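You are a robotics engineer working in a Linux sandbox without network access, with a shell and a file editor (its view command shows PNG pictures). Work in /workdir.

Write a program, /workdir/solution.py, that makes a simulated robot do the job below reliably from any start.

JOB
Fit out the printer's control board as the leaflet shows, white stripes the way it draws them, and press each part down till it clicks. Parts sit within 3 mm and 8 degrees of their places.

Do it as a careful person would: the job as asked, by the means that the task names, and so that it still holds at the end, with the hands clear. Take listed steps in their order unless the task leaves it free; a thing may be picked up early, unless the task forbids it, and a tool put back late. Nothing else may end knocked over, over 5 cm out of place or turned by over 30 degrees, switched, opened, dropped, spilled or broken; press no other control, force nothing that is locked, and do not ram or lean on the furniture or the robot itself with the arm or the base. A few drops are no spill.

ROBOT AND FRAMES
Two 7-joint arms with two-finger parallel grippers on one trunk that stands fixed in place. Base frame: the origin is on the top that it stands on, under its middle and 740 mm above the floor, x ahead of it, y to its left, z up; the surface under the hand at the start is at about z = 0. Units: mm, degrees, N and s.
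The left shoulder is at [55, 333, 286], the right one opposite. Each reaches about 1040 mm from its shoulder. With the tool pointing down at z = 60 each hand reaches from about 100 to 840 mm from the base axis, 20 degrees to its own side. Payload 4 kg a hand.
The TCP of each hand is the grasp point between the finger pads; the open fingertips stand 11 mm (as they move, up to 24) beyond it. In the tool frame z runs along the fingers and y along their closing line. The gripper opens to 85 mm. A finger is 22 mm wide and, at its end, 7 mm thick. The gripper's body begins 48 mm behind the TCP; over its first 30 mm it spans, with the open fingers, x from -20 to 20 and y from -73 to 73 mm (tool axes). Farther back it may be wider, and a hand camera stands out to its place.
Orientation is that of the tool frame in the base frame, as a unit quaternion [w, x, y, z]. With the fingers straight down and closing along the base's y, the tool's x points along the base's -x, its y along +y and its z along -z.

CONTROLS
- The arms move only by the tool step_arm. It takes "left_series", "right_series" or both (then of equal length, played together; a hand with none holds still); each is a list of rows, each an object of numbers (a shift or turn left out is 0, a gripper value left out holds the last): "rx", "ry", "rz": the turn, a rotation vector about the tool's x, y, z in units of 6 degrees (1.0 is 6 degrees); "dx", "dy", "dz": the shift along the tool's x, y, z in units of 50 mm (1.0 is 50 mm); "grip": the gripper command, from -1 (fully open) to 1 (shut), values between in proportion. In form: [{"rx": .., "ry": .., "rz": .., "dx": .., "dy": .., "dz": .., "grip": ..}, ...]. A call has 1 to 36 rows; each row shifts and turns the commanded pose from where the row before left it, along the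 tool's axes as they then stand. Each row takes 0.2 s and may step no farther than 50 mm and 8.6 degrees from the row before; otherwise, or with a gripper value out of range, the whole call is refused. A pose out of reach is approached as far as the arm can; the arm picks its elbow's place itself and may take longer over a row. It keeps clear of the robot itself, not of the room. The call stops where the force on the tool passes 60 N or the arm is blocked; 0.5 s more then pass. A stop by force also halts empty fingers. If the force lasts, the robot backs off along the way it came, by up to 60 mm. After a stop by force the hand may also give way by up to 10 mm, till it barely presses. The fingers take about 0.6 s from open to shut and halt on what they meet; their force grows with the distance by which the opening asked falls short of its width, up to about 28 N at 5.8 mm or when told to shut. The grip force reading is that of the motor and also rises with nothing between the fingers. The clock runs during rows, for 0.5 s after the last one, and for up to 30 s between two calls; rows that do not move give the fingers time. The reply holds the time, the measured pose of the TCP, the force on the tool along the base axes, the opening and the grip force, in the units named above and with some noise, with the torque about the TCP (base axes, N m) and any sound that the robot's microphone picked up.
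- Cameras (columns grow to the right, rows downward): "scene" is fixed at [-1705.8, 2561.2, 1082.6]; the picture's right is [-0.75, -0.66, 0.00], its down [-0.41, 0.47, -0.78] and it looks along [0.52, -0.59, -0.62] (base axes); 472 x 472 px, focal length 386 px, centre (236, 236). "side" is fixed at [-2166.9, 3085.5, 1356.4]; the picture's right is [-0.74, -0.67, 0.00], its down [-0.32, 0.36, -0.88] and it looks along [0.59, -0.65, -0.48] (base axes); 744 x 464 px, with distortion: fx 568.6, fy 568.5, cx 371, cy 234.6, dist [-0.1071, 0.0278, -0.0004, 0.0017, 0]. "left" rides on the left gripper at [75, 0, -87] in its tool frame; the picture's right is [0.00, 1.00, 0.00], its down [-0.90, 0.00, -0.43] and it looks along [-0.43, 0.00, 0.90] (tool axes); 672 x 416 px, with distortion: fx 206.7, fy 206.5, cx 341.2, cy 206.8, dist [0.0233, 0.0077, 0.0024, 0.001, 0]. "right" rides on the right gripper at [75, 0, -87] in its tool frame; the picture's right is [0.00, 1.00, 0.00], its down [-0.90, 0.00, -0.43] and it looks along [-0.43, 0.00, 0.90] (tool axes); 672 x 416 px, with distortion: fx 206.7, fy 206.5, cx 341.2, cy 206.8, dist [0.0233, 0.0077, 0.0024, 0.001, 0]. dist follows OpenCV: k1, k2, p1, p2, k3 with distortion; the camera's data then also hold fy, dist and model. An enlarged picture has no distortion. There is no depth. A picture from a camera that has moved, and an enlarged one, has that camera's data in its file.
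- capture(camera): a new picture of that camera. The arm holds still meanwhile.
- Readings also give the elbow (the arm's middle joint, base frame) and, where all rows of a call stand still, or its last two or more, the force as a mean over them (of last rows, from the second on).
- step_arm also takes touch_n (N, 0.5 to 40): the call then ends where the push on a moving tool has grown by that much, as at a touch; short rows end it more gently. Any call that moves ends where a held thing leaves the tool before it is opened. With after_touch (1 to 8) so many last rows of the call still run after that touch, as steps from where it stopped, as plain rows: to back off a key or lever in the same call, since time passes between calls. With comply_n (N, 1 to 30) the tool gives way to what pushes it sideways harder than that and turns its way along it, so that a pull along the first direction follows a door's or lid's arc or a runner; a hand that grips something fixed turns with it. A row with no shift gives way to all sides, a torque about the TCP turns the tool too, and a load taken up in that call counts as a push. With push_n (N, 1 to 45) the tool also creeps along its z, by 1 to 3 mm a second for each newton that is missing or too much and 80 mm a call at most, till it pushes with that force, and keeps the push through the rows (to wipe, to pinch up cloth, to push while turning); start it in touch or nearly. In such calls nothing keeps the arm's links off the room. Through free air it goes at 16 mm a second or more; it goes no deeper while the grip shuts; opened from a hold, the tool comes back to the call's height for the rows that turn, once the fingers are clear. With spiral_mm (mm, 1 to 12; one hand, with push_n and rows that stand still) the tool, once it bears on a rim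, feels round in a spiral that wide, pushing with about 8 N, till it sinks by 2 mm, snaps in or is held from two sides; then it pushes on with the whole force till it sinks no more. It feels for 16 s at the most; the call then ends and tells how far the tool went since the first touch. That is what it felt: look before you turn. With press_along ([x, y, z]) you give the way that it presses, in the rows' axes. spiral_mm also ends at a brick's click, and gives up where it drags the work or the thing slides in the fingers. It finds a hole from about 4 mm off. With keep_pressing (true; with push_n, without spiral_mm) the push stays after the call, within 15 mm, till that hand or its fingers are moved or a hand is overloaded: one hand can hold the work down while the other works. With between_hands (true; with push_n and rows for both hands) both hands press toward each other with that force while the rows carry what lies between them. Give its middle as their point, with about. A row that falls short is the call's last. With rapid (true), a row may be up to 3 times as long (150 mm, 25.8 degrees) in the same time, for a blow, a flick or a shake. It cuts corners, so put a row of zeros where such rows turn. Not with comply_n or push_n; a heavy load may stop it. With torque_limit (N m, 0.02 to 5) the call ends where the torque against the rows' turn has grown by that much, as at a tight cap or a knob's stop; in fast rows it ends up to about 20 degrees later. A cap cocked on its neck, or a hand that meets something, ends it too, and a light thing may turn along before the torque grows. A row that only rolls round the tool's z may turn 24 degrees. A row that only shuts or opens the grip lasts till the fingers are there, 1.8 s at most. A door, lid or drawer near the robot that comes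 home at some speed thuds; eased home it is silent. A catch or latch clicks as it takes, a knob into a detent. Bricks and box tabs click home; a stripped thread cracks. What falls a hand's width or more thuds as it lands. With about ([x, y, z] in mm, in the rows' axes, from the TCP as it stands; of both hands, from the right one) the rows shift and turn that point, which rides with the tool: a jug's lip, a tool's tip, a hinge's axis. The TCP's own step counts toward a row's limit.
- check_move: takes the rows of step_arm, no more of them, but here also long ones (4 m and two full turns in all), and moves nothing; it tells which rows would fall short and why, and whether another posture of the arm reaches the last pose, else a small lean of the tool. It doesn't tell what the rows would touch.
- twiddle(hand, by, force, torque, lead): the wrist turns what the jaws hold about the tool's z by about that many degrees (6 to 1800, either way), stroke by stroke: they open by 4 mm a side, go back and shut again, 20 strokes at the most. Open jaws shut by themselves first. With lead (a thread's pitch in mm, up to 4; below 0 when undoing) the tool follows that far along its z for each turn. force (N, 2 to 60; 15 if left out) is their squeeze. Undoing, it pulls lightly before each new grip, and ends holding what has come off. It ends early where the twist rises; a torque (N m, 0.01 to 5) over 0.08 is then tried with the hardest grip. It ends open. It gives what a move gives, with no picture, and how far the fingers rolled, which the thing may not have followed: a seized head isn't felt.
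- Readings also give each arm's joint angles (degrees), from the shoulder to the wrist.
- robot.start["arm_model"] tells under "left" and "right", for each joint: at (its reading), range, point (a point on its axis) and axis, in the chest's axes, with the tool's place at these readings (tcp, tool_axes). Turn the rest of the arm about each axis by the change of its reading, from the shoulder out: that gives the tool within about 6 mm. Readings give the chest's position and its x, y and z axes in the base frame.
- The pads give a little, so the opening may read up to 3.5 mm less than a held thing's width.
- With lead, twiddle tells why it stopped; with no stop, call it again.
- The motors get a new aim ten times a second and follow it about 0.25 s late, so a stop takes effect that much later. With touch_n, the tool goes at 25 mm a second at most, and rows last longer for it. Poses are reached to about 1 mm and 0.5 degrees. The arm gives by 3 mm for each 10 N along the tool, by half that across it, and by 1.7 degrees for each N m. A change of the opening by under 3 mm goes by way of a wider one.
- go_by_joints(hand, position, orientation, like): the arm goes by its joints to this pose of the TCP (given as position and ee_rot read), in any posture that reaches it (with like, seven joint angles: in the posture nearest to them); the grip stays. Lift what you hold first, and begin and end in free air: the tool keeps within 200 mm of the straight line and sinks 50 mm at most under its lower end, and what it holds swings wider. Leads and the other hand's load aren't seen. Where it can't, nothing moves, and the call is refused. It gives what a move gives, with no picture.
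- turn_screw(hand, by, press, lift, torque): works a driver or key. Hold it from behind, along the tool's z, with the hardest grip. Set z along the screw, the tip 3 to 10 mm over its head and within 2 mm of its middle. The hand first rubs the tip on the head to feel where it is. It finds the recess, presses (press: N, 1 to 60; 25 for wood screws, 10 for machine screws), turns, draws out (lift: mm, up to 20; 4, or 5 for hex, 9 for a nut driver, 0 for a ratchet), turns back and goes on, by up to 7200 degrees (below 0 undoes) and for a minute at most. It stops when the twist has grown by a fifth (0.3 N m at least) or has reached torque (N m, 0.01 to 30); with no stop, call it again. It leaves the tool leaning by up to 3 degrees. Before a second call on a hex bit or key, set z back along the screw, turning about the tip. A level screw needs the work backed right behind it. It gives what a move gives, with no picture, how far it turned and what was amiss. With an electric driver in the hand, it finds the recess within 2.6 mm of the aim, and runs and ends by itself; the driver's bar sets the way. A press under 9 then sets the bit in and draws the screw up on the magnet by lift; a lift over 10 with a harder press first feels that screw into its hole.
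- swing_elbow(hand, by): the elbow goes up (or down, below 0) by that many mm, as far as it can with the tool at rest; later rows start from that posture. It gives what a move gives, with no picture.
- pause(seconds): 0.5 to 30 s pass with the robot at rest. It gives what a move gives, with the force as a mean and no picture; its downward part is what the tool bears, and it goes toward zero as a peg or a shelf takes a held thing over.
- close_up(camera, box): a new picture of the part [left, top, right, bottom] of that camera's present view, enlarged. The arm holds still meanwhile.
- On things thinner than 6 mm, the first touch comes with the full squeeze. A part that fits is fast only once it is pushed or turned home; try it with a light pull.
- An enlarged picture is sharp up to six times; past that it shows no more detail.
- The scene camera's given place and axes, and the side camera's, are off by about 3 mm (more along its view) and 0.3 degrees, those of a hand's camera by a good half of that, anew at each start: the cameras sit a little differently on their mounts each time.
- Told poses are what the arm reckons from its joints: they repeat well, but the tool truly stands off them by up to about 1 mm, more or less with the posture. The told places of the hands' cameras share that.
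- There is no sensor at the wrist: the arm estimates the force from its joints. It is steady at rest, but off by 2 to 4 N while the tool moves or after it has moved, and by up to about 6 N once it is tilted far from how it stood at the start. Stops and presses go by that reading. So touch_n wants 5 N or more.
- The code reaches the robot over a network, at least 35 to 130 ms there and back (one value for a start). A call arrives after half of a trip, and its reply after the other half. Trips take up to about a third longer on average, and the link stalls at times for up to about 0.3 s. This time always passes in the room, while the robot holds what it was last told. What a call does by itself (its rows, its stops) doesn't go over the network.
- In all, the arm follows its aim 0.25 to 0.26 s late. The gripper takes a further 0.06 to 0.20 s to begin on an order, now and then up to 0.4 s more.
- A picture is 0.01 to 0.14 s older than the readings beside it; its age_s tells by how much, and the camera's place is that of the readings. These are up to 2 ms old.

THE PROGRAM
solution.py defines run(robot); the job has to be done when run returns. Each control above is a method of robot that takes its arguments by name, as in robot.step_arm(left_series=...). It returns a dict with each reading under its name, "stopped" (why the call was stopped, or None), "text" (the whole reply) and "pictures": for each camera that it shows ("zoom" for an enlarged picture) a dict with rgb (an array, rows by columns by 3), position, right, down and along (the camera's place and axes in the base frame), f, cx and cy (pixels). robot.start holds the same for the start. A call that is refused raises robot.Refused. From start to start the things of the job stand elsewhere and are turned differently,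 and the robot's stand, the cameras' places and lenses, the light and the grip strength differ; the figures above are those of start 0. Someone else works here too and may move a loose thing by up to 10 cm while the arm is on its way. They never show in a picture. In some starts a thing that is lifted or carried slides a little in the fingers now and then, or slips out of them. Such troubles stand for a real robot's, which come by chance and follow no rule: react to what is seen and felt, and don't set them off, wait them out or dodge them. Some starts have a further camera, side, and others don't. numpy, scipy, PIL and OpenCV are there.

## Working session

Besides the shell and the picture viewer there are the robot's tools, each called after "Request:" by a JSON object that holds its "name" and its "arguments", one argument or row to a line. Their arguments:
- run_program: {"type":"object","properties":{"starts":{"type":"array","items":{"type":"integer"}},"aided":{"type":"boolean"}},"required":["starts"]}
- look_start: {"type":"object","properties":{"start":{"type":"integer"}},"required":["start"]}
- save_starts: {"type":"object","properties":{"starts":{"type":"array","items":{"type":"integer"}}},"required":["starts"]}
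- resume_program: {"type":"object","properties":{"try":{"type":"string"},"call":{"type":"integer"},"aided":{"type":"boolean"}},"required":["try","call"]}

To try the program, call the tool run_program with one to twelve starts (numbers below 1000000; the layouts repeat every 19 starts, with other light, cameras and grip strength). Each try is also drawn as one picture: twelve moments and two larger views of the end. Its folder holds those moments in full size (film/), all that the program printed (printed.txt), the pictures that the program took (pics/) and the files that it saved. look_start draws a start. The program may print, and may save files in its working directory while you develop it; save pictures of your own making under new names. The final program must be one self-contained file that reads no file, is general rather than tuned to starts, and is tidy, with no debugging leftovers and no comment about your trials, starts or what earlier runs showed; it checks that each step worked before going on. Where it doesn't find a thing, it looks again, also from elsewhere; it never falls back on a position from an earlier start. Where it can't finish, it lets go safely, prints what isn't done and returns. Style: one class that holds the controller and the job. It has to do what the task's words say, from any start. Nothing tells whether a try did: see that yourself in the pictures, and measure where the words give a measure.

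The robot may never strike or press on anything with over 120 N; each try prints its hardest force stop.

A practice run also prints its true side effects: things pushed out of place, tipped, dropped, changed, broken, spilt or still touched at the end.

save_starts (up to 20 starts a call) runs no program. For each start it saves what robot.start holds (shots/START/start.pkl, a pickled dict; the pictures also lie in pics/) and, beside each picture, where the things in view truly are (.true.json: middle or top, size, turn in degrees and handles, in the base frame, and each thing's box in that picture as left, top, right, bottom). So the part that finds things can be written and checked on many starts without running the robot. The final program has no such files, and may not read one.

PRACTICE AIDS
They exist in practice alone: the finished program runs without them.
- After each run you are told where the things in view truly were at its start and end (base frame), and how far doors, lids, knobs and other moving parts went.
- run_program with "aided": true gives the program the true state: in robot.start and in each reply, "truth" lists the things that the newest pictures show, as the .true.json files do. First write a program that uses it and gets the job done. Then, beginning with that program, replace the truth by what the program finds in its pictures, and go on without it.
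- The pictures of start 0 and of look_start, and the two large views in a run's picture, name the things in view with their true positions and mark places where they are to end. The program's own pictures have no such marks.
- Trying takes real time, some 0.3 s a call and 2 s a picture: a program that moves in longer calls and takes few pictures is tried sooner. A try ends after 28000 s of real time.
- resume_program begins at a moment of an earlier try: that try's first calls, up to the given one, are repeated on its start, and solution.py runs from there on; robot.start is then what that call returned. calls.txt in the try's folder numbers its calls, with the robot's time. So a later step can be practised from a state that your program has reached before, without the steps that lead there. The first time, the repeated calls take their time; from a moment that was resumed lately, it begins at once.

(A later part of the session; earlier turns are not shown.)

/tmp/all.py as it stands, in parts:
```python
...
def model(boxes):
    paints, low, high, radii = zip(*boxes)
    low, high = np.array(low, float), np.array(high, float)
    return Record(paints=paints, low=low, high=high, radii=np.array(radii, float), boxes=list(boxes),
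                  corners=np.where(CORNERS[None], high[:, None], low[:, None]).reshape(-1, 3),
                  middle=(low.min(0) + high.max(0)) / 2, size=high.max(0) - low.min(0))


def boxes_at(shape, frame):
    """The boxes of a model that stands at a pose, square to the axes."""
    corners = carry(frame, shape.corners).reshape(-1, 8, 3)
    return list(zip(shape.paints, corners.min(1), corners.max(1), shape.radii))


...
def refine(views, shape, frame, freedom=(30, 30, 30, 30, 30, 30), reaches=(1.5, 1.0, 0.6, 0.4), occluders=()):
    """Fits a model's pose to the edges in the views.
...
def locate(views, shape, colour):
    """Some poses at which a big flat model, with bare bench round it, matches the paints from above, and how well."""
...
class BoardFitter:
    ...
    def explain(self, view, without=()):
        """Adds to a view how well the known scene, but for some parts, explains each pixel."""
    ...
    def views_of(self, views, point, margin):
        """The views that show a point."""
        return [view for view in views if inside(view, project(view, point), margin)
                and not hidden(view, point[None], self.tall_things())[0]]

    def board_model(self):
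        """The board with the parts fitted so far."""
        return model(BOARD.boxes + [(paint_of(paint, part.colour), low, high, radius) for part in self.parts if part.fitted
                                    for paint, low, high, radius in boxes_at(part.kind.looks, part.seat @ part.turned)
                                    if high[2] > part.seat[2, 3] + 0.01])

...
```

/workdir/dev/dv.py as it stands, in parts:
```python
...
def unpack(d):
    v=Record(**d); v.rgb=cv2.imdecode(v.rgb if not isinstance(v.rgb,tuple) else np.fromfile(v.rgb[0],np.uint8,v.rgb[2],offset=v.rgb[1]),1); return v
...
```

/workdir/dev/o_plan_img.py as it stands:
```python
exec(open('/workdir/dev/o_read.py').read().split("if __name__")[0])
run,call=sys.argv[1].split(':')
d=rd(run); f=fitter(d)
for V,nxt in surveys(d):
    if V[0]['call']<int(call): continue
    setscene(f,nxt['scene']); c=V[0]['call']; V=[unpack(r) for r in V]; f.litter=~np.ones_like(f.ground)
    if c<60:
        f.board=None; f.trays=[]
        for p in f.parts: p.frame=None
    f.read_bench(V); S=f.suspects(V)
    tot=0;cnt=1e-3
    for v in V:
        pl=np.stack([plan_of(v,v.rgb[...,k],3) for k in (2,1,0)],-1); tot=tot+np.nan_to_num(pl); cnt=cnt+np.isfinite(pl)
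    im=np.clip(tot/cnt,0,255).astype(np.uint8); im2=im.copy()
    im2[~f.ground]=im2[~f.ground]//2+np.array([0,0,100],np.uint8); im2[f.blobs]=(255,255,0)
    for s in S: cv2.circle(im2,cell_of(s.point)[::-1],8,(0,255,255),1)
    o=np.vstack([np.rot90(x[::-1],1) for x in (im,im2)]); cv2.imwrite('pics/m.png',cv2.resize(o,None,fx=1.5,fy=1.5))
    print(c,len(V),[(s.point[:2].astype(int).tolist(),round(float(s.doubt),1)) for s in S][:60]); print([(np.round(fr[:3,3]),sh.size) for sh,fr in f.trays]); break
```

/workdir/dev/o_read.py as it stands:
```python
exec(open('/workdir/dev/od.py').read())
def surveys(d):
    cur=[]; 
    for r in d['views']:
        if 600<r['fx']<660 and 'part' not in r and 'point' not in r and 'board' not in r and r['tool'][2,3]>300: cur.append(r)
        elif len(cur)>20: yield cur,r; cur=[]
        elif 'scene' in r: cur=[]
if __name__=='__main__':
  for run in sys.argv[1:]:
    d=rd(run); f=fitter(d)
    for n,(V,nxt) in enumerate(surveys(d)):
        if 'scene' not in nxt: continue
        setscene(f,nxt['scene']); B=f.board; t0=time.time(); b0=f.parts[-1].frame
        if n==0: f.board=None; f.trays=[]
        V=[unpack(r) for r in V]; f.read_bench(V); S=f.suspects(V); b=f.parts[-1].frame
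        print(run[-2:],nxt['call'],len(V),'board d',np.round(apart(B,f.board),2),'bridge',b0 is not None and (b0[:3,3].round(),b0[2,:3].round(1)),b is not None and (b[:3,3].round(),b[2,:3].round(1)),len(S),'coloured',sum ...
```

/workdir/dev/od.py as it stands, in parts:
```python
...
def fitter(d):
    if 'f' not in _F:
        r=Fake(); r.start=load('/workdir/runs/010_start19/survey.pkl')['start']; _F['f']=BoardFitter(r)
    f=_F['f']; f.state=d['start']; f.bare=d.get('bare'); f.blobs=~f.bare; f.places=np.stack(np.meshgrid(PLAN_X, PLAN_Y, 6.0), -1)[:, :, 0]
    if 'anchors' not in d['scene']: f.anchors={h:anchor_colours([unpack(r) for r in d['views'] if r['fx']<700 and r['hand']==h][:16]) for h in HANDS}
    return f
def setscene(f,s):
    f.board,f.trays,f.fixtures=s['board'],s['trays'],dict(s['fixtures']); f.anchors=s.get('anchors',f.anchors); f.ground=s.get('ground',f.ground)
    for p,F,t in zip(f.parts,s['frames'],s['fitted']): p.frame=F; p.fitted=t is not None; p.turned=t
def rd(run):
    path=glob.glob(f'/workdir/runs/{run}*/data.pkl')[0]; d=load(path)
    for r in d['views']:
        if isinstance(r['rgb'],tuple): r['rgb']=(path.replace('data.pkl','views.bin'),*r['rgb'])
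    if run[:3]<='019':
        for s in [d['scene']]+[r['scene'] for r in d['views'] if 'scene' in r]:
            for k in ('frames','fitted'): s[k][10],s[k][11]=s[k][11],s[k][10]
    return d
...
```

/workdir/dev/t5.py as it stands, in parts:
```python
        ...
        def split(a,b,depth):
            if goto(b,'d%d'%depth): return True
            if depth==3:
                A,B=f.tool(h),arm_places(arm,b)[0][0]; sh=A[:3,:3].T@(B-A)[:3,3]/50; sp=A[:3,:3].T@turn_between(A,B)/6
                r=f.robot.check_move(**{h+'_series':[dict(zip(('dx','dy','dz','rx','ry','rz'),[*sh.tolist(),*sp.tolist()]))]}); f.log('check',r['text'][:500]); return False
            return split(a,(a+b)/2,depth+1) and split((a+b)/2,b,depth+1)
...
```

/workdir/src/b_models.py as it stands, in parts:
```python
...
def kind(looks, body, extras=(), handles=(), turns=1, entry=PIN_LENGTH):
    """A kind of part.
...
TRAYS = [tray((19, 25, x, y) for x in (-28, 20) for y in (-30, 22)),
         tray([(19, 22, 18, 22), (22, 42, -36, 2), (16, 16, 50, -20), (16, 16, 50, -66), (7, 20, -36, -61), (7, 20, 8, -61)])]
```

View /workdir/pics/m.png

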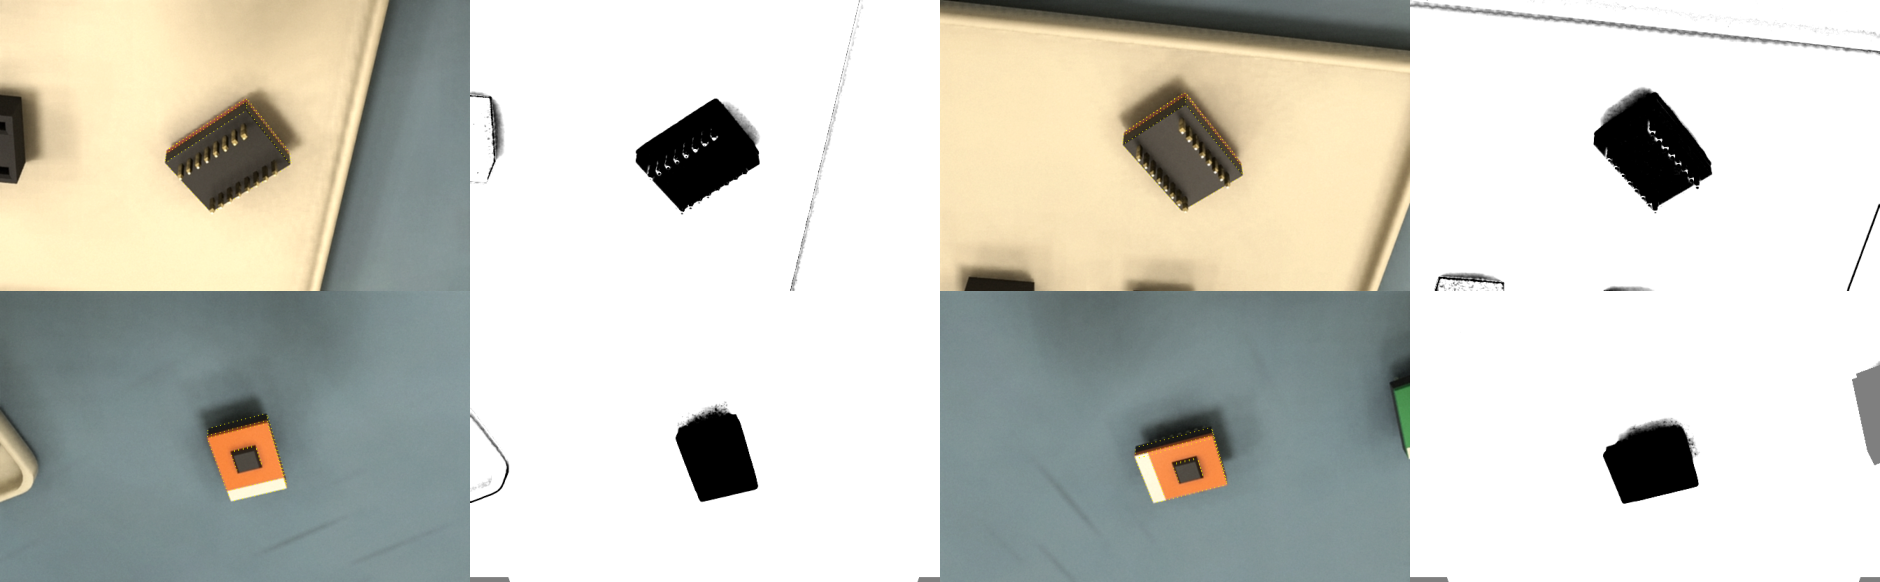

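```bash
cd /workdir; cat src/q_hands.py src/r_job.py
```

```text
    # -------------------------------------------------------------- checking from close by

    def view_of(self, hand, part, frame):
        """A close picture of where a part should be."""
        looks = part.kind.looks
        return self.explain(self.look_at(hand, carry(frame, looks.middle + (looks.size + 14) * (CORNERS - 0.5))), [part])

    def sight(self, hand, part, frame, reach=2.5):
        """Fits the pose of a part that lies within reach of a pose to a new picture. Gives the pose and how firm the fit is."""
        kind, view = part.kind, self.view_of(hand, part, frame)
        occluders, answers = view.occluders + self.scenery(), []

        def answer(start, flat):
            if flat and apart(start, laid_flat(kind, start))[1] > 12:
                return
            start = self.settle(kind, laid_flat(kind, start), view.pose[:3, 3], 4) if flat else start
            result = refine([view], kind.looks, start, (2, 2, 0.3, 0.2, 0.2, 5) if flat else (2, 2, 2, 5, 5, 5),
                            np.geomspace(reach, 0.4, 5), occluders)[0]
            answers.append(Record(frame=result if flat else self.settle(kind, result, view.pose[:3, 3], 5, True), flat=flat,
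                                  firm=firmness(view, kind.looks, result, occluders),
                                  colours=paint_match(view, kind.looks, result, part.colour)[0]))

        answer(frame, True)
        if not answers or answers[0].firm < 0.8:
            answer(frame, False)
            answer(answers[-1].frame, True)
        best = max(answers, key=lambda one: one.firm + 0.12 * one.flat)
        stripe = stripe_turn(view, kind, best.frame)
        if stripe is not None and apart(stripe, pose())[1] > 1:
            answer(best.frame @ stripe, best.flat)
            best = answers[-1]
        best.stripe_seen = stripe is not None
        return best

    def read_stripe(self, part):
        """Looks at a part's top to see which way its stripe lies."""
        hand = self.go_and_see(carry(part.frame, part.kind.looks.middle), [], 90, part.frame[:3, 2])
        seen = hand and self.sight(hand, part, part.frame)
        if seen and seen.firm > 0.5:
            part.frame, part.stripe_seen = seen.frame, seen.stripe_seen

    def look_again(self, part):
        """Forgets where a part lay, and looks for it at that place."""
        hint = Record(part=part, frame=part.frame, sure=True)
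        self.lost_at, part.frame = carry(part.frame, part.kind.looks.middle), None
        self.examine(self.lost_at, [part], [hint])

    def still_held(self, hand):
        """Tells whether the fingers still hold something, and takes the part for lost if they don't."""
        load = self.held[hand]
        if load and self.gap(hand) < 0.3 * load.gap:
            self.lost_at = self.places[cell_of(carry(self.tool(hand) @ load.hold, load.part.kind.looks.middle))]
            self.held[hand], self.dropped = None, True
        return self.held[hand] is not None

    def check_hold(self, hand):
        """Sees how the held part sits in the fingers. Tells whether it is the part and the hold that were reckoned with."""
        if not self.still_held(hand):
            return False
        load = self.held[hand]
        part, kind, before = load.part, load.part.kind, load.hold
        view = self.view_of(hand, part, self.tool(hand) @ before)
        hold, load.firm = fit_in_fingers(view, kind, part.colour, load.taken)
        load.known = load.firm > 0.4 and stray_edges(view, kind.looks, view.tool @ hold) < 0.13
        if not load.known:
            return False
        shown = max((other for other in self.parts if other.kind is kind and not other.fitted),
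                    key=lambda other: own_colour(view, kind.looks, view.tool @ hold, other.colour) + 0.25 * (other is part))
        if shown is not part:
            part.frame, shown.frame, load.part = shown.frame, None, shown
            part.stripe_seen, shown.stripe_seen = shown.stripe_seen, part.stripe_seen
        stripe = stripe_turn(view, kind, view.tool @ hold)
        load.hold, shown.stripe_seen = (hold, shown.stripe_seen) if stripe is None else (hold @ stripe, True)
        if apart(load.taken, load.hold)[0] > 1 or apart(load.taken, load.hold)[1] > 1:
            load.taken = load.hold
        distance, turned = apart(before, load.hold)
        return shown is part and distance < 4 and turned < 8

    def check_board(self, hand, point, size):
        """Fits the board's pose to a picture of the patch round a point. Tells whether the board is still there."""
        fitted = [part for part in self.parts if part.fitted]
        view = self.explain(self.look_at(hand, point + size * (CORNERS - 0.5) * (1, 1, 0)), fitted)
        frame, support = refine([view], self.board_model(), self.board, (2, 2, 0.5, 0.1, 0.1, 0.7), (3, 2, 1.5, 1, 0.6), view.occluders)
        if support > 0.4:
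            self.place_board(pose(frame[:3, 3], aligning(frame[:3, 2], Z) @ frame[:3, :3]))
        return support > 0.4

    def find_board(self, hand):
        """Looks for the board from higher up, after it has been moved."""
        for _ in range(2):
            self.slide(hand, self.backed_off(self.aim[hand], 70))
            column, row = project(self.camera(hand, self.tool(hand)), self.board[:3, 3]).clip((210, 130), (462, 286))
            view = self.explain(self.zoom(hand, (column - 210, row - 130, column + 210, row + 130)))
            frame = self.find_flat([view], self.board_model())
            if frame is not None:
                self.place_board(frame)
                return True
        return False

    # -------------------------------------------------------------- picking up and setting down

    def in_the_way(self, part):
        """A loose neighbour that has to be taken away before the fingers can get at a part, or None."""
        if not part.stuck or np.isfinite(self.reach_costs(part, part.frame)).any():
            return None
        loose = [(apart(part.frame, other.frame)[0], other) for other in self.parts
                 if other is not part and other.frame is not None and not other.fitted]
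        for distance, other in sorted(loose, key=lambda one: one[0]):
            if (distance < 55 + other.kind.solid.size.max() / 2 and np.isfinite(self.reach_costs(other, other.frame)).any()
                    and (part.stuck > 3 or np.isfinite(self.reach_costs(part, part.frame, other)).any())):
                return other
        return None

    def pick(self, part):
        """Takes a part up in a hold that leads on to its seat."""
        if not part.stripe_seen and part.frame[2, 2] > -0.2:
            self.read_stripe(part)
        move = self.plan(part, self.reach_costs(part, part.frame), part.frame[:3, 3])
        if move is None:
            if part.stuck:
                self.nudge(part)
                part.shunned = 0.0
            part.stuck += 1
            self.look_again(part)
            return
        hand, grasp, width = move.hand, part.kind.grasps.tools[move.grasp], part.kind.grasps.widths[move.grasp]
        planned, hover = part.frame, self.backed_off(part.frame @ grasp, HOVER)
        self.use(hand)
        self.set_gap(hand, width + PLAY)
        if not self.travel(hand, hover):
            self.shun(part, hand, grasp)
            return
        for distance, pace, reach in ((18, 10, 2.5), (0, 3, 1.2)):
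            seen = self.sight(hand, part, part.frame, reach)
            part.stripe_seen |= seen.stripe_seen
            gone = seen.firm < (0.4 if seen.colours > 0.3 else 0.58)
            part.frame = part.frame if gone else seen.frame
            off, turned = apart(planned, part.frame)
            if gone or off > 4 or turned > 8:
                self.slide(hand, hover)
                if gone:
                    self.look_again(part)
                    if part.frame is not None and apart(planned, part.frame)[0] < 6:
                        self.shun(part, hand, grasp)
                return
            target = self.backed_off(part.frame @ grasp, distance)
            above = lowest(target, fingertip_corners(width)) - lowest(part.frame, part.kind.solid.corners)
            if not self.slide(hand, shifted(target, -(above + 0.7) * (above < 1.2) * Z), pace, touch_n=8):
                break
        if apart(part.frame @ grasp, self.tool(hand))[0] < 3 and self.take(hand, part, grasp, width):
            return
        self.slide(hand, self.backed_off(self.aim[hand], HOVER), 10)
        self.shun(part, hand, grasp)
        self.look_again(part)

    def take(self, hand, part, grasp, width):
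        """Shuts the fingers on a part and lifts it. Tells whether they met it."""
        self.set_gap(hand, 0)
        if not -4.5 < self.gap(hand) - width < 2.5:
            self.set_gap(hand, width + PLAY)
            return False
        hold = squeezed(inverse(self.tool(hand)) @ part.frame, carry(grasp, (0, 0, fingertip(width) - 5)))
        self.held[hand] = Record(part=part, hold=hold, taken=hold, width=width, gap=self.gap(hand), origin=part.frame,
                                 known=True, firm=1.0, misses=0)
        part.frame, part.merit = None, 1.0
        if self.slide(hand, shifted(self.aim[hand], 8 * Z), 4):
            self.slide(hand, self.backed_off(self.aim[hand], HOVER - 8), 10)
        self.check_hold(hand)
        return True

    def let_go(self, hand):
        """Takes the push off a part that has been set down, opens the fingers and draws them out."""
        load, here = self.held[hand], self.tool(hand)
        load.part.frame = here @ load.hold
        self.slide(hand, shifted(here, (self.aim[hand][:3, 3] - here[:3, 3]).clip(-0.8, 0.8)), 2)
        self.set_gap(hand, load.width + PLAY)
        self.held[hand] = None
        self.slide(hand, self.backed_off(self.aim[hand], 12), 4)
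        self.slide(hand, self.backed_off(self.aim[hand], HOVER - 12), 12)

    def set_down(self, hand, frame):
        """Sets the held part down on the bench at a pose, and sees how it has come to rest."""
        load = self.held[hand]
        part, known = load.part, load.known
        if not self.travel(hand, self.backed_off(frame @ inverse(load.hold), HOVER)):
            self.shun(part, hand, inverse(load.hold))
            load.misses += 1
            return
        if known and not self.check_hold(hand):
            return
        target = frame @ inverse(load.hold)
        if self.slide(hand, shifted(target, (6 if known else 25) * Z), 10):
            self.slide(hand, shifted(target, -(1.5 if known else 15) * Z), 1.5, touch_n=6)
        if self.still_held(hand):
            self.let_go(hand)
            seen = self.sight(hand, part, frame)
            part.frame, part.staged, part.stripe_seen = seen.frame, part.staged + 1, part.stripe_seen or seen.stripe_seen
            if seen.firm < 0.6 or not known:
                self.look_again(part)

    def put_aside(self, hand):
        """Sets the held part down at a free place, lying as it lay before."""
        load = self.held[hand]
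        rest = laid_flat(load.part.kind, load.origin)
        places = [shifted(rest, spot - (*rest[:2, 3], lowest(rest, load.part.kind.solid.corners)))
                  for spot in self.free_spots(load.part, self.tool(hand)[:3, 3])[:6]] + [load.origin]
        self.set_down(hand, places[load.misses % len(places)])

    # -------------------------------------------------------------- fitting

    def deliver(self, hand):
        """Brings the held part to its seat or, where this hold doesn't serve, to the bench."""
        load, here = self.held[hand], self.tool(hand)[:3, 3]
        part, tools, held = load.part, load.part.kind.grasps.tools, inverse(load.hold)
        unlike = np.linalg.norm(tools[:, :3, 3] - held[:3, 3], axis=1) + 25 * np.linalg.norm(tools[:, :3, :3] - held[:3, :3], axis=(1, 2))
        unlike -= unlike.min()
        first = np.where(np.outer([one == hand for one in HANDS], unlike < 2), unlike, np.inf)
        move = self.plan(part, first, here, seat=load.misses < 2) if load.known and load.misses < 5 else None
        if move is None:
            self.put_aside(hand)
        elif move.stage is not None:
            self.set_down(hand, move.stage)
        else:
            self.insert(hand, move.turned)

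    def insert(self, hand, turned):
        """Lines the held part up over its seat by sight, presses it down till it clicks, and lets it go."""
        load = self.held[hand]
        part, entry = load.part, load.part.kind.entry

        def over_seat(height):
            return shifted(self.board @ part.seat @ turned @ inverse(load.hold), height * Z)

        hover = self.backed_off(over_seat(entry + 6), HOVER - 10)
        if not self.travel(hand, hover):
            if self.still_held(hand):
                self.shun(part, hand, inverse(load.hold))
                load.misses += 1
            return
        if not self.check_board(hand, self.board[:3, 3] + PCB_TOP * Z, 200):
            load.misses += not self.find_board(hand)
            return
        if not self.check_hold(hand):
            return
        if not part.stripe_seen:
            self.shun(part, hand, inverse(load.hold))
        ready = (part.stripe_seen and self.slide(hand, over_seat(entry + 5), 10, touch_n=10) and self.check_hold(hand)
                 and self.check_board(hand, carry(self.board, part.seat[:3, 3]), 110 + 0.5 * part.kind.body.size[0])
                 and self.slide(hand, over_seat(entry + 2), 2))
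        clicked = ready and self.press_in(hand, over_seat(0), entry)
        if not self.still_held(hand):
            return
        x, y, height = (self.tool(hand) - over_seat(0))[:3, 3]
        if clicked or ready and height < entry - 1.5 and math.hypot(x, y) < 2.5:
            self.let_go(hand)
            part.turned = turned
            self.check_seat(hand, part, clicked)
        else:
            load.misses += 1
            if self.slide(hand, shifted(self.tool(hand), max(1, entry + 5 - height) * Z), 4):
                self.slide(hand, hover)

    def press_in(self, hand, seated, entry):
        """Presses the held part down, and feels round for the way in if it doesn't go. Tells whether it clicked."""
        self.sounds.clear()
        for depth in (entry - 7, min(entry - 11, -4), -8):
            if not self.slide(hand, shifted(seated, depth * Z), 2) or 'snap' in self.sounds or self.force(hand)[2] > 14:
                break
        if 'snap' not in self.sounds and self.still_held(hand):
            self.slide(hand, self.tool(hand), 4)
            self.state = self.heed(self.robot.step_arm(
                **{hand + '_series': [{'dz': 0.0}] * 3}, push_n=22, spiral_mm=2.5, press_along=(-self.tool(hand)[2, :3]).tolist()))
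            self.aim[hand] = self.tool(hand)
        return self.sounds[-1:] == ['snap']

    # -------------------------------------------------------------- working with the fingertips

    def bring_tips(self, tools, gaps, costs):
        """Brings the fingers to near the best of some tool poses. Gives the hand and that pose, or None twice."""
        some, obstacles, choices = np.flatnonzero(np.isfinite(costs)), self.obstacles(), []
        for hand in HANDS if len(some) else ():
            total = costs[some] + self.arm_costs(hand, tools[some], obstacles) + (hand != self.working)
            choices += [(cost + apart(tools[k], self.tool(hand))[1] / 180, hand, k) for k, cost in zip(some, total) if np.isfinite(cost)]
        for _, hand, k in sorted(choices)[:3]:
            self.use(hand)
            self.set_gap(hand, gaps[k])
            if self.travel(hand, self.backed_off(tools[k], HOVER - 10)):
                self.slide(hand, self.backed_off(tools[k], 10), 10, touch_n=10)
                return hand, tools[k]
        return None, None

    def tips_away(self, hand):
        self.slide(hand, self.backed_off(self.tool(hand), 10), 4)
        self.slide(hand, self.backed_off(self.aim[hand], HOVER - 10))

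    def pushers(self, part, heading, length):
        """Tool poses at which a fingertip stands just behind a part to push it along a heading, with openings and costs."""
        axes, heights = turn(Z, heading), carry(part.frame, part.kind.solid.corners)[:, 2]
        middle, way = carry(part.frame, part.kind.body.middle) * (1, 1, 0), axes[:, 0]
        steps, found = np.arange(0, part.kind.solid.size.max() / 2 + 30), []
        for gap, sides in ((0, (-7, 7)), (60, (30, 37)), (60, (-30, -37))):
            tip, tools, costs = np.array([(x * PAD_WIDTH / 2, y, fingertip(gap)) for x in (-1, 1) for y in sides]), [], []
            for yaw, ahead, aside, high, offset in itertools.product(range(0, 360, 90), *[(-30, 0, 30)] * 2, (0, 1), range(-8, 9, 4)):
                rotation = axes @ turn(Y, ahead) @ turn(X, aside) @ turn(Z, yaw) @ DOWN
                corners = tip @ rotation.T
                foot = corners[corners[:, 2] < corners[:, 2].min() + 0.1].mean(0)
                height = heights.max() - 3 if high else heights.min() + 1.8
                tools.append(pose(middle + offset * axes[:, 1] + height * Z - foot, rotation))
                costs.append(high + abs(offset) / 4 + abs(aside) / 20 + (yaw % 180 == 0) * (0.5 + gap / 100))
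            room = np.array([clearance(self.hand_bodies(pose(-step * way) @ tools, gap), solids(part.kind.solid, part.frame, 0.0), 3.0)
                             for step in steps])
            found += [(shifted(tool, -steps[first] * way), gap, cost + (np.inf if bite < 1.5 else max(0, 3 - bite)))
                      for tool, first, bite, cost in zip(tools, (room > 2.2).argmax(0), -room.min(0), costs) if first]
        tools, gaps, costs = (np.array(column) for column in zip(*found))
        costs += self.finger_costs(tools, gaps, self.obstacles(), 0)
        for some in np.linspace(0, length + 2, 4)[1:]:
            costs += self.finger_costs(pose(some * way) @ tools, gaps, self.obstacles(without=[part]), 0) / 3
        return tools, gaps, costs

    def nudge(self, part):
        """Pushes a part that the fingers can't get round to a freer place."""
        solid, obstacles, choices = part.kind.solid, self.obstacles(without=[part]), []
        rest, here = laid_flat(part.kind, part.frame), carry(part.frame, solid.middle)
        rest[2, 3] += lowest(part.frame, solid.corners) - lowest(rest, solid.corners)
        for heading in range(0, 360, 30):
            shifts = np.array([pose(step * turn(Z, heading)[:, 0]) for step in range(0, 31, 3)])
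            room = clearance(solids(solid, shifts @ shifted(part.frame, 2.5 * Z), 0.0), obstacles)
            free = np.argmin(np.append(room >= min(0, room[0] - 0.3), False)) - 1
            in_vain = sum(tried == heading and np.linalg.norm(here - place) < 4 for place, tried in part.pushes)
            for k in {min(free, 5), free} - {0, 1}:
                cost = min((self.reach_costs(part, shifts[k] @ rest) + part.kind.grasps.costs).min(), 20) + 10 * in_vain
                choices.append((cost - 0.2 * k + 0.3 * part.stuck * self.random.normal(), heading, 3 * k))
        for _, heading, length in sorted(choices):
            (hand, tool), way = self.bring_tips(*self.pushers(part, heading, length)), turn(Z, heading)[:, 0]
            if hand:
                part.pushes.append((here, heading))
                if self.slide(hand, tool, 3, touch_n=8):
                    self.slide(hand, shifted(tool, (length + 2) * way), 3, touch_n=10)
                    part.frame = shifted(part.frame, ((self.tool(hand) - tool)[:3, 3] @ way - 2) * way)
                    self.slide(hand, shifted(self.aim[hand], -2 * way), 3)
                self.tips_away(hand)
                self.set_gap(hand, 40)
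                return

    def press_home(self, part):
        """Presses a part that stands in its seat down with the shut fingertips. Tells whether it clicked."""
        top = carry(part.frame, part.kind.solid.high[:, 2].max() * Z)
        axes = [self.board[:3, :3] @ turn(Z, yaw) @ DOWN @ turn(Y, lean) for yaw in range(0, 360, 30) for lean in range(-45, 46, 15)]
        tools = np.array([pose(top - rotation @ (-np.sign(rotation[2, 0].round(3)) * PAD_WIDTH / 2, 0, fingertip(0)), rotation)
                          for rotation in axes])
        shut = np.zeros(len(tools))
        hand, tool = self.bring_tips(tools, shut, 4 * self.finger_costs(pose(-4 * Z) @ tools, shut, self.obstacles(without=[part]), 0))
        if hand is None:
            return False
        self.sounds.clear()
        self.slide(hand, shifted(tool, 3 * Z), 3)
        for depth in (7, 11, 15, 19):
            if not self.slide(hand, shifted(tool, -depth * Z), 2) or 'snap' in self.sounds or self.force(hand)[2] > 30:
                break
        self.tips_away(hand)
        return self.sounds[-1:] == ['snap']

    def check_seat(self, hand, part, clicked):
        """Sees whether a part that has been let go sits in its place, and presses it home if it hasn't just clicked."""
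        seat, looks = self.board @ part.seat @ part.turned, part.kind.looks
        clicked, before, part.fitted = clicked and self.sounds[-1:] != ['pop'], part.fitted, False
        view = self.view_of(hand, part, seat)
        occluders = view.occluders + self.scenery()
        frames = [refine([view], looks, shifted(seat, height * Z), (1, 1, 1, 2, 2, 2), (1.5, 1, 0.6, 0.4), occluders)[0]
                  for height in (0, 2, 4)[:1 if clicked else 3]]
        part.frame = max(frames, key=lambda frame: firmness(view, looks, frame, occluders))
        offset, firm = part.frame[:3, 3] - seat[:3, 3], firmness(view, looks, part.frame, occluders)
        in_place = np.linalg.norm(offset[:2]) < 2 and apart(seat, part.frame)[1] < 7 and firm > (0.25 if clicked else 0.5)
        if in_place and (clicked or self.press_home(part) or before):
            part.fitted, part.frame = True, seat
        elif firm < 0.5:
            self.look_again(part)

    # -------------------------------------------------------------- the job

    def fit(self, part):
        """Gets one part into its seat, whatever state it is found in. Tells whether that worked."""
        surveys = self.surveys
        for _ in range(50):
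            if part.fitted or part.stuck > 10 or self.surveys > surveys + 3 and part.frame is None and not self.held[self.working]:
                break
            self.leniency = 0.04 + 0.02 * (self.surveys - surveys)
            if self.still_held(self.working):
                self.deliver(self.working)
            elif part.frame is None or self.board is None:
                self.find(part)
            else:
                self.pick(self.in_the_way(part) or part)
        return part.fitted

    def find(self, part):
        """Looks for a part where it was dropped, and else over the whole bench."""
        dropped, self.dropped = self.dropped, False
        if dropped:
            self.set_gap(self.working, 40)
        if not (dropped and self.examine(self.lost_at, [part])):
            self.survey()

    def review(self):
        """After something was heard to come loose: looks at each fitted part that isn't covered, and presses it down again."""
        self.loosened = False
        for part in [part for part in self.parts if part.fitted]:
            point = carry(part.frame, part.kind.solid.high[:, 2].max() * Z)
            covered = any(cast(other.kind.solid, carry(inverse(other.frame), point), Z[None])[0][0] < 60
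                          for other in self.parts if other.fitted and other is not part)
            hand = None if covered else self.go_and_see(point, [], 70 + part.kind.looks.size.max())
            if hand and self.check_board(hand, point, 200):
                self.check_seat(hand, part, False)

    def work(self):
        """Takes the leaflet's steps in their order, as far as they succeed."""
        for hand in HANDS:
            x, y, _ = self.tool(hand)[:3, 3]
            self.slide(hand, pose((min(x, 420), y, 360), DOWN), 40)
        self.survey()
        for _ in range(2 * len(self.parts)):
            waiting = [part for part in self.parts if not part.fitted]
            if not waiting or not self.fit(waiting[0]):
                break
            if self.loosened:
                self.review()

    def clear_up(self):
        """Puts down what is still held, and takes both hands out of the way."""
        for hand in HANDS:
            for _ in range(5):
                if self.still_held(hand):
                    self.put_aside(hand)
        for hand in HANDS:
            self.park(hand)
```

```bash
cd /workdir; sed -i "s/setscene(f,nxt\['scene'\]); c=/setscene(f,nxt.get('scene') or next(r['scene'] for r in d['views'] if 'scene' in r and r['call']>=nxt['call'])); c=/" dev/o_plan_img.py; python3 dev/o_plan_img.py 030_start158:0
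```

```text
7 24 [([620, 394], 0.0), ([644, 394], 0.0), ([522, 396], 0.0), ([546, 396], 0.0), ([596, 394], 0.0), ([568, 390], 0.0), ([562, 412], 0.0), ([662, 408], 0.0), ([506, 412], 0.0), ([564, 474], 0.0), ([226, -170], 0.0), ([664, 384], 0.0), ([336, -330], 0.0), ([284, -292], 0.0), ([360, -462], 0.0), ([630, 414], 0.0), ([532, 416], 0.0), ([606, 414], 0.0), ([312, -382], 0.0), ([384, -632], 0.0), ([132, -132], 0.0), ([150, 112], 0.0), ([386, -330], 0.0), ([500, 390], 0.0), ([310, 208], 0.0), ([146, -34], 0.0), ([184, 162], 0.0), ([180, 208], 0.0), ([170, 10], 0.0), ([440, -46], 0.0), ([480, -358], 0.0), ([584, 416], 0.0), ([362, -440], 0.0), ([480, -310], 0.0), ([314, -360], 0.0), ([326, -620], 0.0), ([358, -484], 0.0), ([358, -734], 0.0), ([338, -308], 0.0), ([332, -740], 0.0), ([364, -620], 0.0), ([264, -282], 0.0), ([338, -352], 0.0), ([330, -682], 0.0), ([346, -512], 0.0), ([630, 374], 0.0), ([532, 376], 0.0), ([334, -710], 0.0), ([352, -690], 0.0), ([354, -668], 0.0), ([340, -436], 0.0), ([330, -658], 0.0), ([344, -534], 0.0), ([356, -642], 0.0), ([336, -392], 0.0), ([330, -598], 0.0), ([356, -712], 0.0), ([216, -190], 0.0), ([368, -566], 0.0), ([606, 374], 0.0)]
[(array([ 327., -142.,   -0.]), array([160., 230.,  13.])), (array([ 327., -142.,   -0.]), array([160., 230.,  13.]))]
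```

View /workdir/pics/m.png

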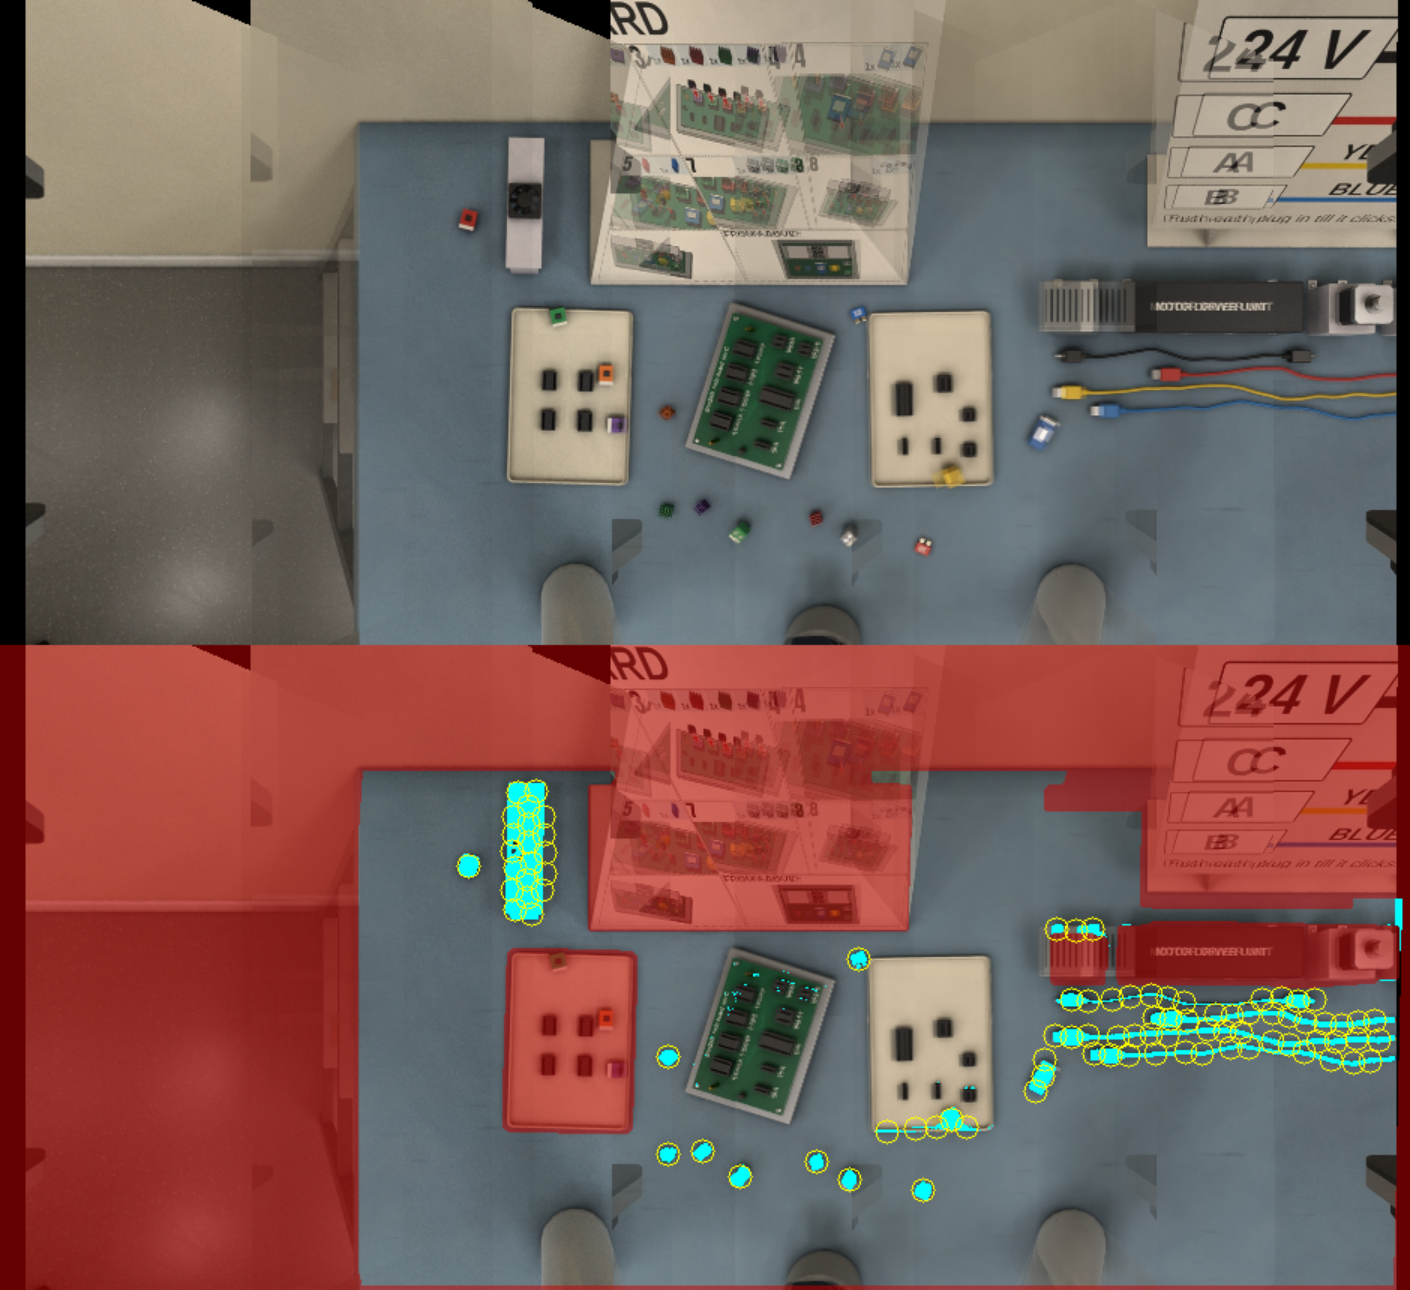

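```bash
cd /workdir; cat src/b_models.py; cat > dev/o_flat.py <<'E'
exec(open('/workdir/dev/o_read.py').read().split("if __name__")[0])
for a in sys.argv[1:]:
  run,call=a.split(':')
  d=rd(run); f=fitter(d)
  for V,nxt in surveys(d):
    if V[0]['call']<int(call): continue
    sc=nxt.get('scene') or next(r['scene'] for r in d['views'] if 'scene' in r and r['call']>=nxt['call'])
    setscene(f,sc); c=V[0]['call']; V=[unpack(r) for r in V]
    print(run,'run had trays',[np.round(fr[:3,3]) for sh,fr in f.trays],'bridge',None if f.parts[-1].frame is None else (f.parts[-1].frame[:3,3].round(),f.parts[-1].frame[2,:3].round(1)))
    if c<60:
        f.board=None; f.trays=[]
    for v in V: f.explain(v,f.parts)
    for nm,shape,colour,ups in [('t0',TRAYS[0],'',(Z,)),('t1',TRAYS[1],'',(Z,)),('board',f.board_model(),'',(Z,)),('br',f.parts[-1].kind.looks,'pale',f.parts[-1].kind.ups[:3])]:
        for rest in (on_bench(shape, up) for up in ups):
            o=[]
            for frame, match in locate(V, model(boxes_at(shape, rest)), colour):
                fr, support = refine(f.views_of(V, frame[:3, 3], -100), shape, frame @ rest,(6, 6, 0.5, 0.2, 0.2, 4), (7, 5, 3, 2))
                o.append('%s y%d m%.2f s%.2f'%(fr[:2,3].round(),math.degrees(math.atan2(frame[1,0],frame[0,0])),match,support))
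            print('  ',nm,' | '.join(o))
    break
E
python3 dev/o_flat.py 030_start158:0
```

```text
# ------------------------------------------------------------------ the things of the job
# A part's frame has its origin in the middle of the face that it sits on, z up, and is turned like
# the board's frame when the part is fitted: x to the right and y to the back, as on the leaflet.

PCB_TOP, SOCKET_TOP, PIN_LENGTH = 21.6, 30.6, 6.0


def module(width, length, pins, pitch, row):
    """What motor drivers and the processor share: header, circuit board, stripe and pins."""
    return [box('black', width, length, 0, 4.4), box('own', width, length, 4.4, 6),
            box('white', width - 0.1, 4.35, 6, 6.1, y=length / 2 - 2.2)] + [
        box('brass', 1, 1.7, -PIN_LENGTH, 0, x, (k - (pins - 1) / 2) * pitch, radius=-1)
        for x in (-row, row) for k in range(pins)]


def blades(width, places):
    return [box('brass', 1, width, -PIN_LENGTH + 0.7, 0, x, y) for x, y in places] + [
        box('brass', 0.6, width - 1, -PIN_LENGTH, -PIN_LENGTH + 0.7, x, y, radius=-1) for x, y in places]


def kind(looks, body, extras=(), handles=(), turns=1, entry=PIN_LENGTH):
    """A kind of part.

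    looks: what a camera sees; body: where fingers hold it to fit it; extras: what else is in their way;
    handles: other boxes, each with an axis, by which they may move it; turns: its symmetry; entry: how deep it goes in.
    """
    solid = model([body, *extras])
    return Record(looks=model(looks), body=model([body]), solid=solid, ups=resting_ups(solid), handles=handles,
                  turns=[pose(rotation=turn(Z, 360 * k / turns)) for k in range(turns)], entry=entry)


FINS = (-5.55, -1.85, 1.85, 5.55)
FAN, BRIDGE_LEGS = box('black', 40, 40, 37, 47), [box('own', 14, 36, 0, 33, x) for x in (-74, 74)]
KINDS = {
    'motor driver': kind(
        module(19, 25, 8, 2.75, 6.35) + [box('black', 8, 8, 6, 6.6, y=-2), box('black', 6.8, 6.8, 6.6, 8, y=-2, radius=-1)],
        box('', 19, 25, 0, 6), [box('', 8, 8, 6, 8, y=-2), box('', 13.7, 21, -PIN_LENGTH, 0)]),
    'heat sink': kind(
        [box('own', 1.9, 1.9, 4, 13, x, y) for x in FINS for y in FINS] + [box('own', 8.8, 8.8, 2, 4)]
        + [one for at in (-5.45, 5.45) for one in (box('own', 13, 2.1, 0, 4, y=at), box('own', 2.1, 8.8, 0, 4, at))],
        box('', 13, 13, 0, 13), [], [(box('', 13, 13, 0, 13), 2)], turns=4, entry=2.0),
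    'processor module': kind(
        module(22, 42, 14, 2.75, 7.7) + [box('own', 14, 17, 6, 8.3, y=-0.5), box('steel', 14, 17, 8.3, 8.6, y=-0.5)],
        box('', 22, 42, 0, 6), [box('', 14, 17, 6, 8.6, y=-0.5), box('', 16.4, 38, -PIN_LENGTH, 0)]),
    'relay': kind(
        [box('own', 19, 22, 0, 18, radius=0.7)] + blades(5.2, [(x, y) for x in (-5, 5) for y in (-4.4, 4.4)]),
        box('', 19, 22, 0, 18), [box('', 11, 14, -PIN_LENGTH, 0)], [(box('', 6, 8, -PIN_LENGTH, 18), 2)], turns=2),
    'fuse': kind(
        [box('own', 5.3, 19, 0, 12.5, radius=0.6), box('own or white', 5.4, 9, 3, 9.5, radius=-1)]
        + blades(5.5, [(0, -4.55), (0, 4.55)]),
        box('', 5.3, 19, 0, 12.5), [box('', 1, 14.6, -PIN_LENGTH, 0)], [(box('', 3, 14, -PIN_LENGTH, 12.5), 2)], turns=2),
    'terminal plug': kind(
        [box('own', 16, 16, 0, 17, radius=0.7), box('white', 14.2, 3.3, 17, 17.2, y=-5.7)]
        + [box('black', 4.7, 0.2, 5, 11.1, x, -8) for x in (-3.8, 3.8)]
        + [box('steel', 4.2, 4.2, 17, 17.2, x, 1, radius=-1) for x in (-3.8, 3.8)]
        + blades(6, [(-3.75, 0), (3.75, 0)]),
        box('', 16, 16, 0, 17), [box('', 8.5, 6, -PIN_LENGTH, 0)], [(box('', 8.5, 6, -PIN_LENGTH, 17), 2)]),
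    'fan bridge': kind(
        [box('own', 162, 44, 33, 37), FAN, box('black', 30, 30, 32.9, 33, radius=-1)] + BRIDGE_LEGS,
        box('', 162, 44, 33, 37), [FAN, *BRIDGE_LEGS],
        [(one, 0) for one in (FAN, *BRIDGE_LEGS)] + [(box('', 42, 44, 33, 37, x), 1) for x in (-60, 60)], turns=2, entry=19.5),
}

DRIVER_PLACES = {'purple': -48, 'green': -16, 'red': 16, 'orange': 48}

# The leaflet's steps in their order: colour, kind and seat on the board of each part.
STEPS = [
    [(colour, 'motor driver', (x, 30, SOCKET_TOP)) for colour, x in DRIVER_PLACES.items()],
    [(colour, 'heat sink', (x, 28, SOCKET_TOP + 6)) for colour, x in DRIVER_PLACES.items()],
    [('blue', 'processor module', (0, -27, SOCKET_TOP))],
    [('yellow', 'relay', (36, -27, SOCKET_TOP))],
    [('red', 'fuse', (-62, -27, SOCKET_TOP)), ('blue', 'fuse', (-34, -27, SOCKET_TOP))],
    [('grey', 'terminal plug', (70, -9, SOCKET_TOP)), ('green', 'terminal plug', (70, -42, SOCKET_TOP))],
    [('pale', 'fan bridge', (0, 30, PCB_TOP))],
]
COLOURS = sorted({colour for step in STEPS for colour, _, _ in step})

SOCKETS = [box('black', width, depth, PCB_TOP, SOCKET_TOP, x, y) for width, depth, x, y in (
    *((19, 25, x, 30) for x in DRIVER_PLACES.values()), (7, 20, -62, -27), (7, 20, -34, -27),
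    (22, 42, 0, -27), (19, 22, 36, -27), (16, 16, 70, -9), (16, 16, 70, -42))]
SOCKET_TOPS = model([(paint, (*low[:2], high[2]), high, radius) for paint, low, high, radius in SOCKETS])
PCB = box('lacquer or glare', 176, 120, PCB_TOP - 1.6, PCB_TOP)
BOARD = model([box('plate', 200, 144, 0, 13, radius=-1), PCB, *SOCKETS, box('black', 8, 8, PCB_TOP, 33, -76, -5, radius=-1),
               *(box('brass', 6, 6, PCB_TOP, 41, x, 30, radius=-1) for x in (-74, 74))])
LETTERING = model([box('', width, 4.5, PCB_TOP, PCB_TOP, x, y) for width, x, y in (
    (88, 0, 54), (124, 0, 12.5), (15, -62, -42), (15, -34, -42), (14, 0, -53), (23, 36, -43), (20, 70, -22), (15, 70, -55),
    *((6, x, y) for x in (-82, 82) for y in (-54, 54)))])


def tray(holders):
    return model([box('tray', 160, 230, 0, 4, radius=-1), *(box('tray', 160, 4, 4, 10, 0, y) for y in (-113, 113)),
                  *(box('tray', 4, 230, 4, 10, x) for x in (-78, 78)),
                  *(box('black', width, depth, 4, 13, x, y) for width, depth, x, y in holders)])


TRAYS = [tray((19, 25, x, y) for x in (-28, 20) for y in (-30, 22)),
         tray([(19, 22, 18, 22), (22, 42, -36, 2), (16, 16, 50, -20), (16, 16, 50, -66), (7, 20, -36, -61), (7, 20, 8, -61)])]
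030_start158 run had trays [array([ 327., -142.,   -0.]), array([ 327., -142.,   -0.])] bridge (array([574., 395.,   0.]), array([-0., -0.,  1.]))
   t0 [328. 340.] y-90 m0.82 s0.00 | [ 327. -142.] y-90 m0.69 s0.63 | [ 771. -295.] y179 m0.55 s0.13
   t1 [ 327. -142.] y-90 m0.81 s0.75 | [328. 340.] y-90 m0.68 s0.00 | [ 771. -295.] y179 m0.55 s0.12
   board [339.  82.] y-20 m0.71 s0.73 | [ 596. -528.] y89 m0.64 s0.00 | [548. -16.] y89 m0.61 s0.00
   br [576. 396.] y179 m0.78 s0.00 | [ 432. -416.] y89 m0.56 s0.00 | [ 432. -612.] y89 m0.51 s0.00
   br [580. 400.] y0 m0.77 s0.00 | [ 432. -420.] y89 m0.53 s0.00 | [ 167. -732.] y0 m0.52 s0.10
   br [572. 345.] y179 m0.67 s0.00 | [ 199. -680.] y-25 m0.62 s0.07 | [ 496. -380.] y-45 m0.61 s0.00
```

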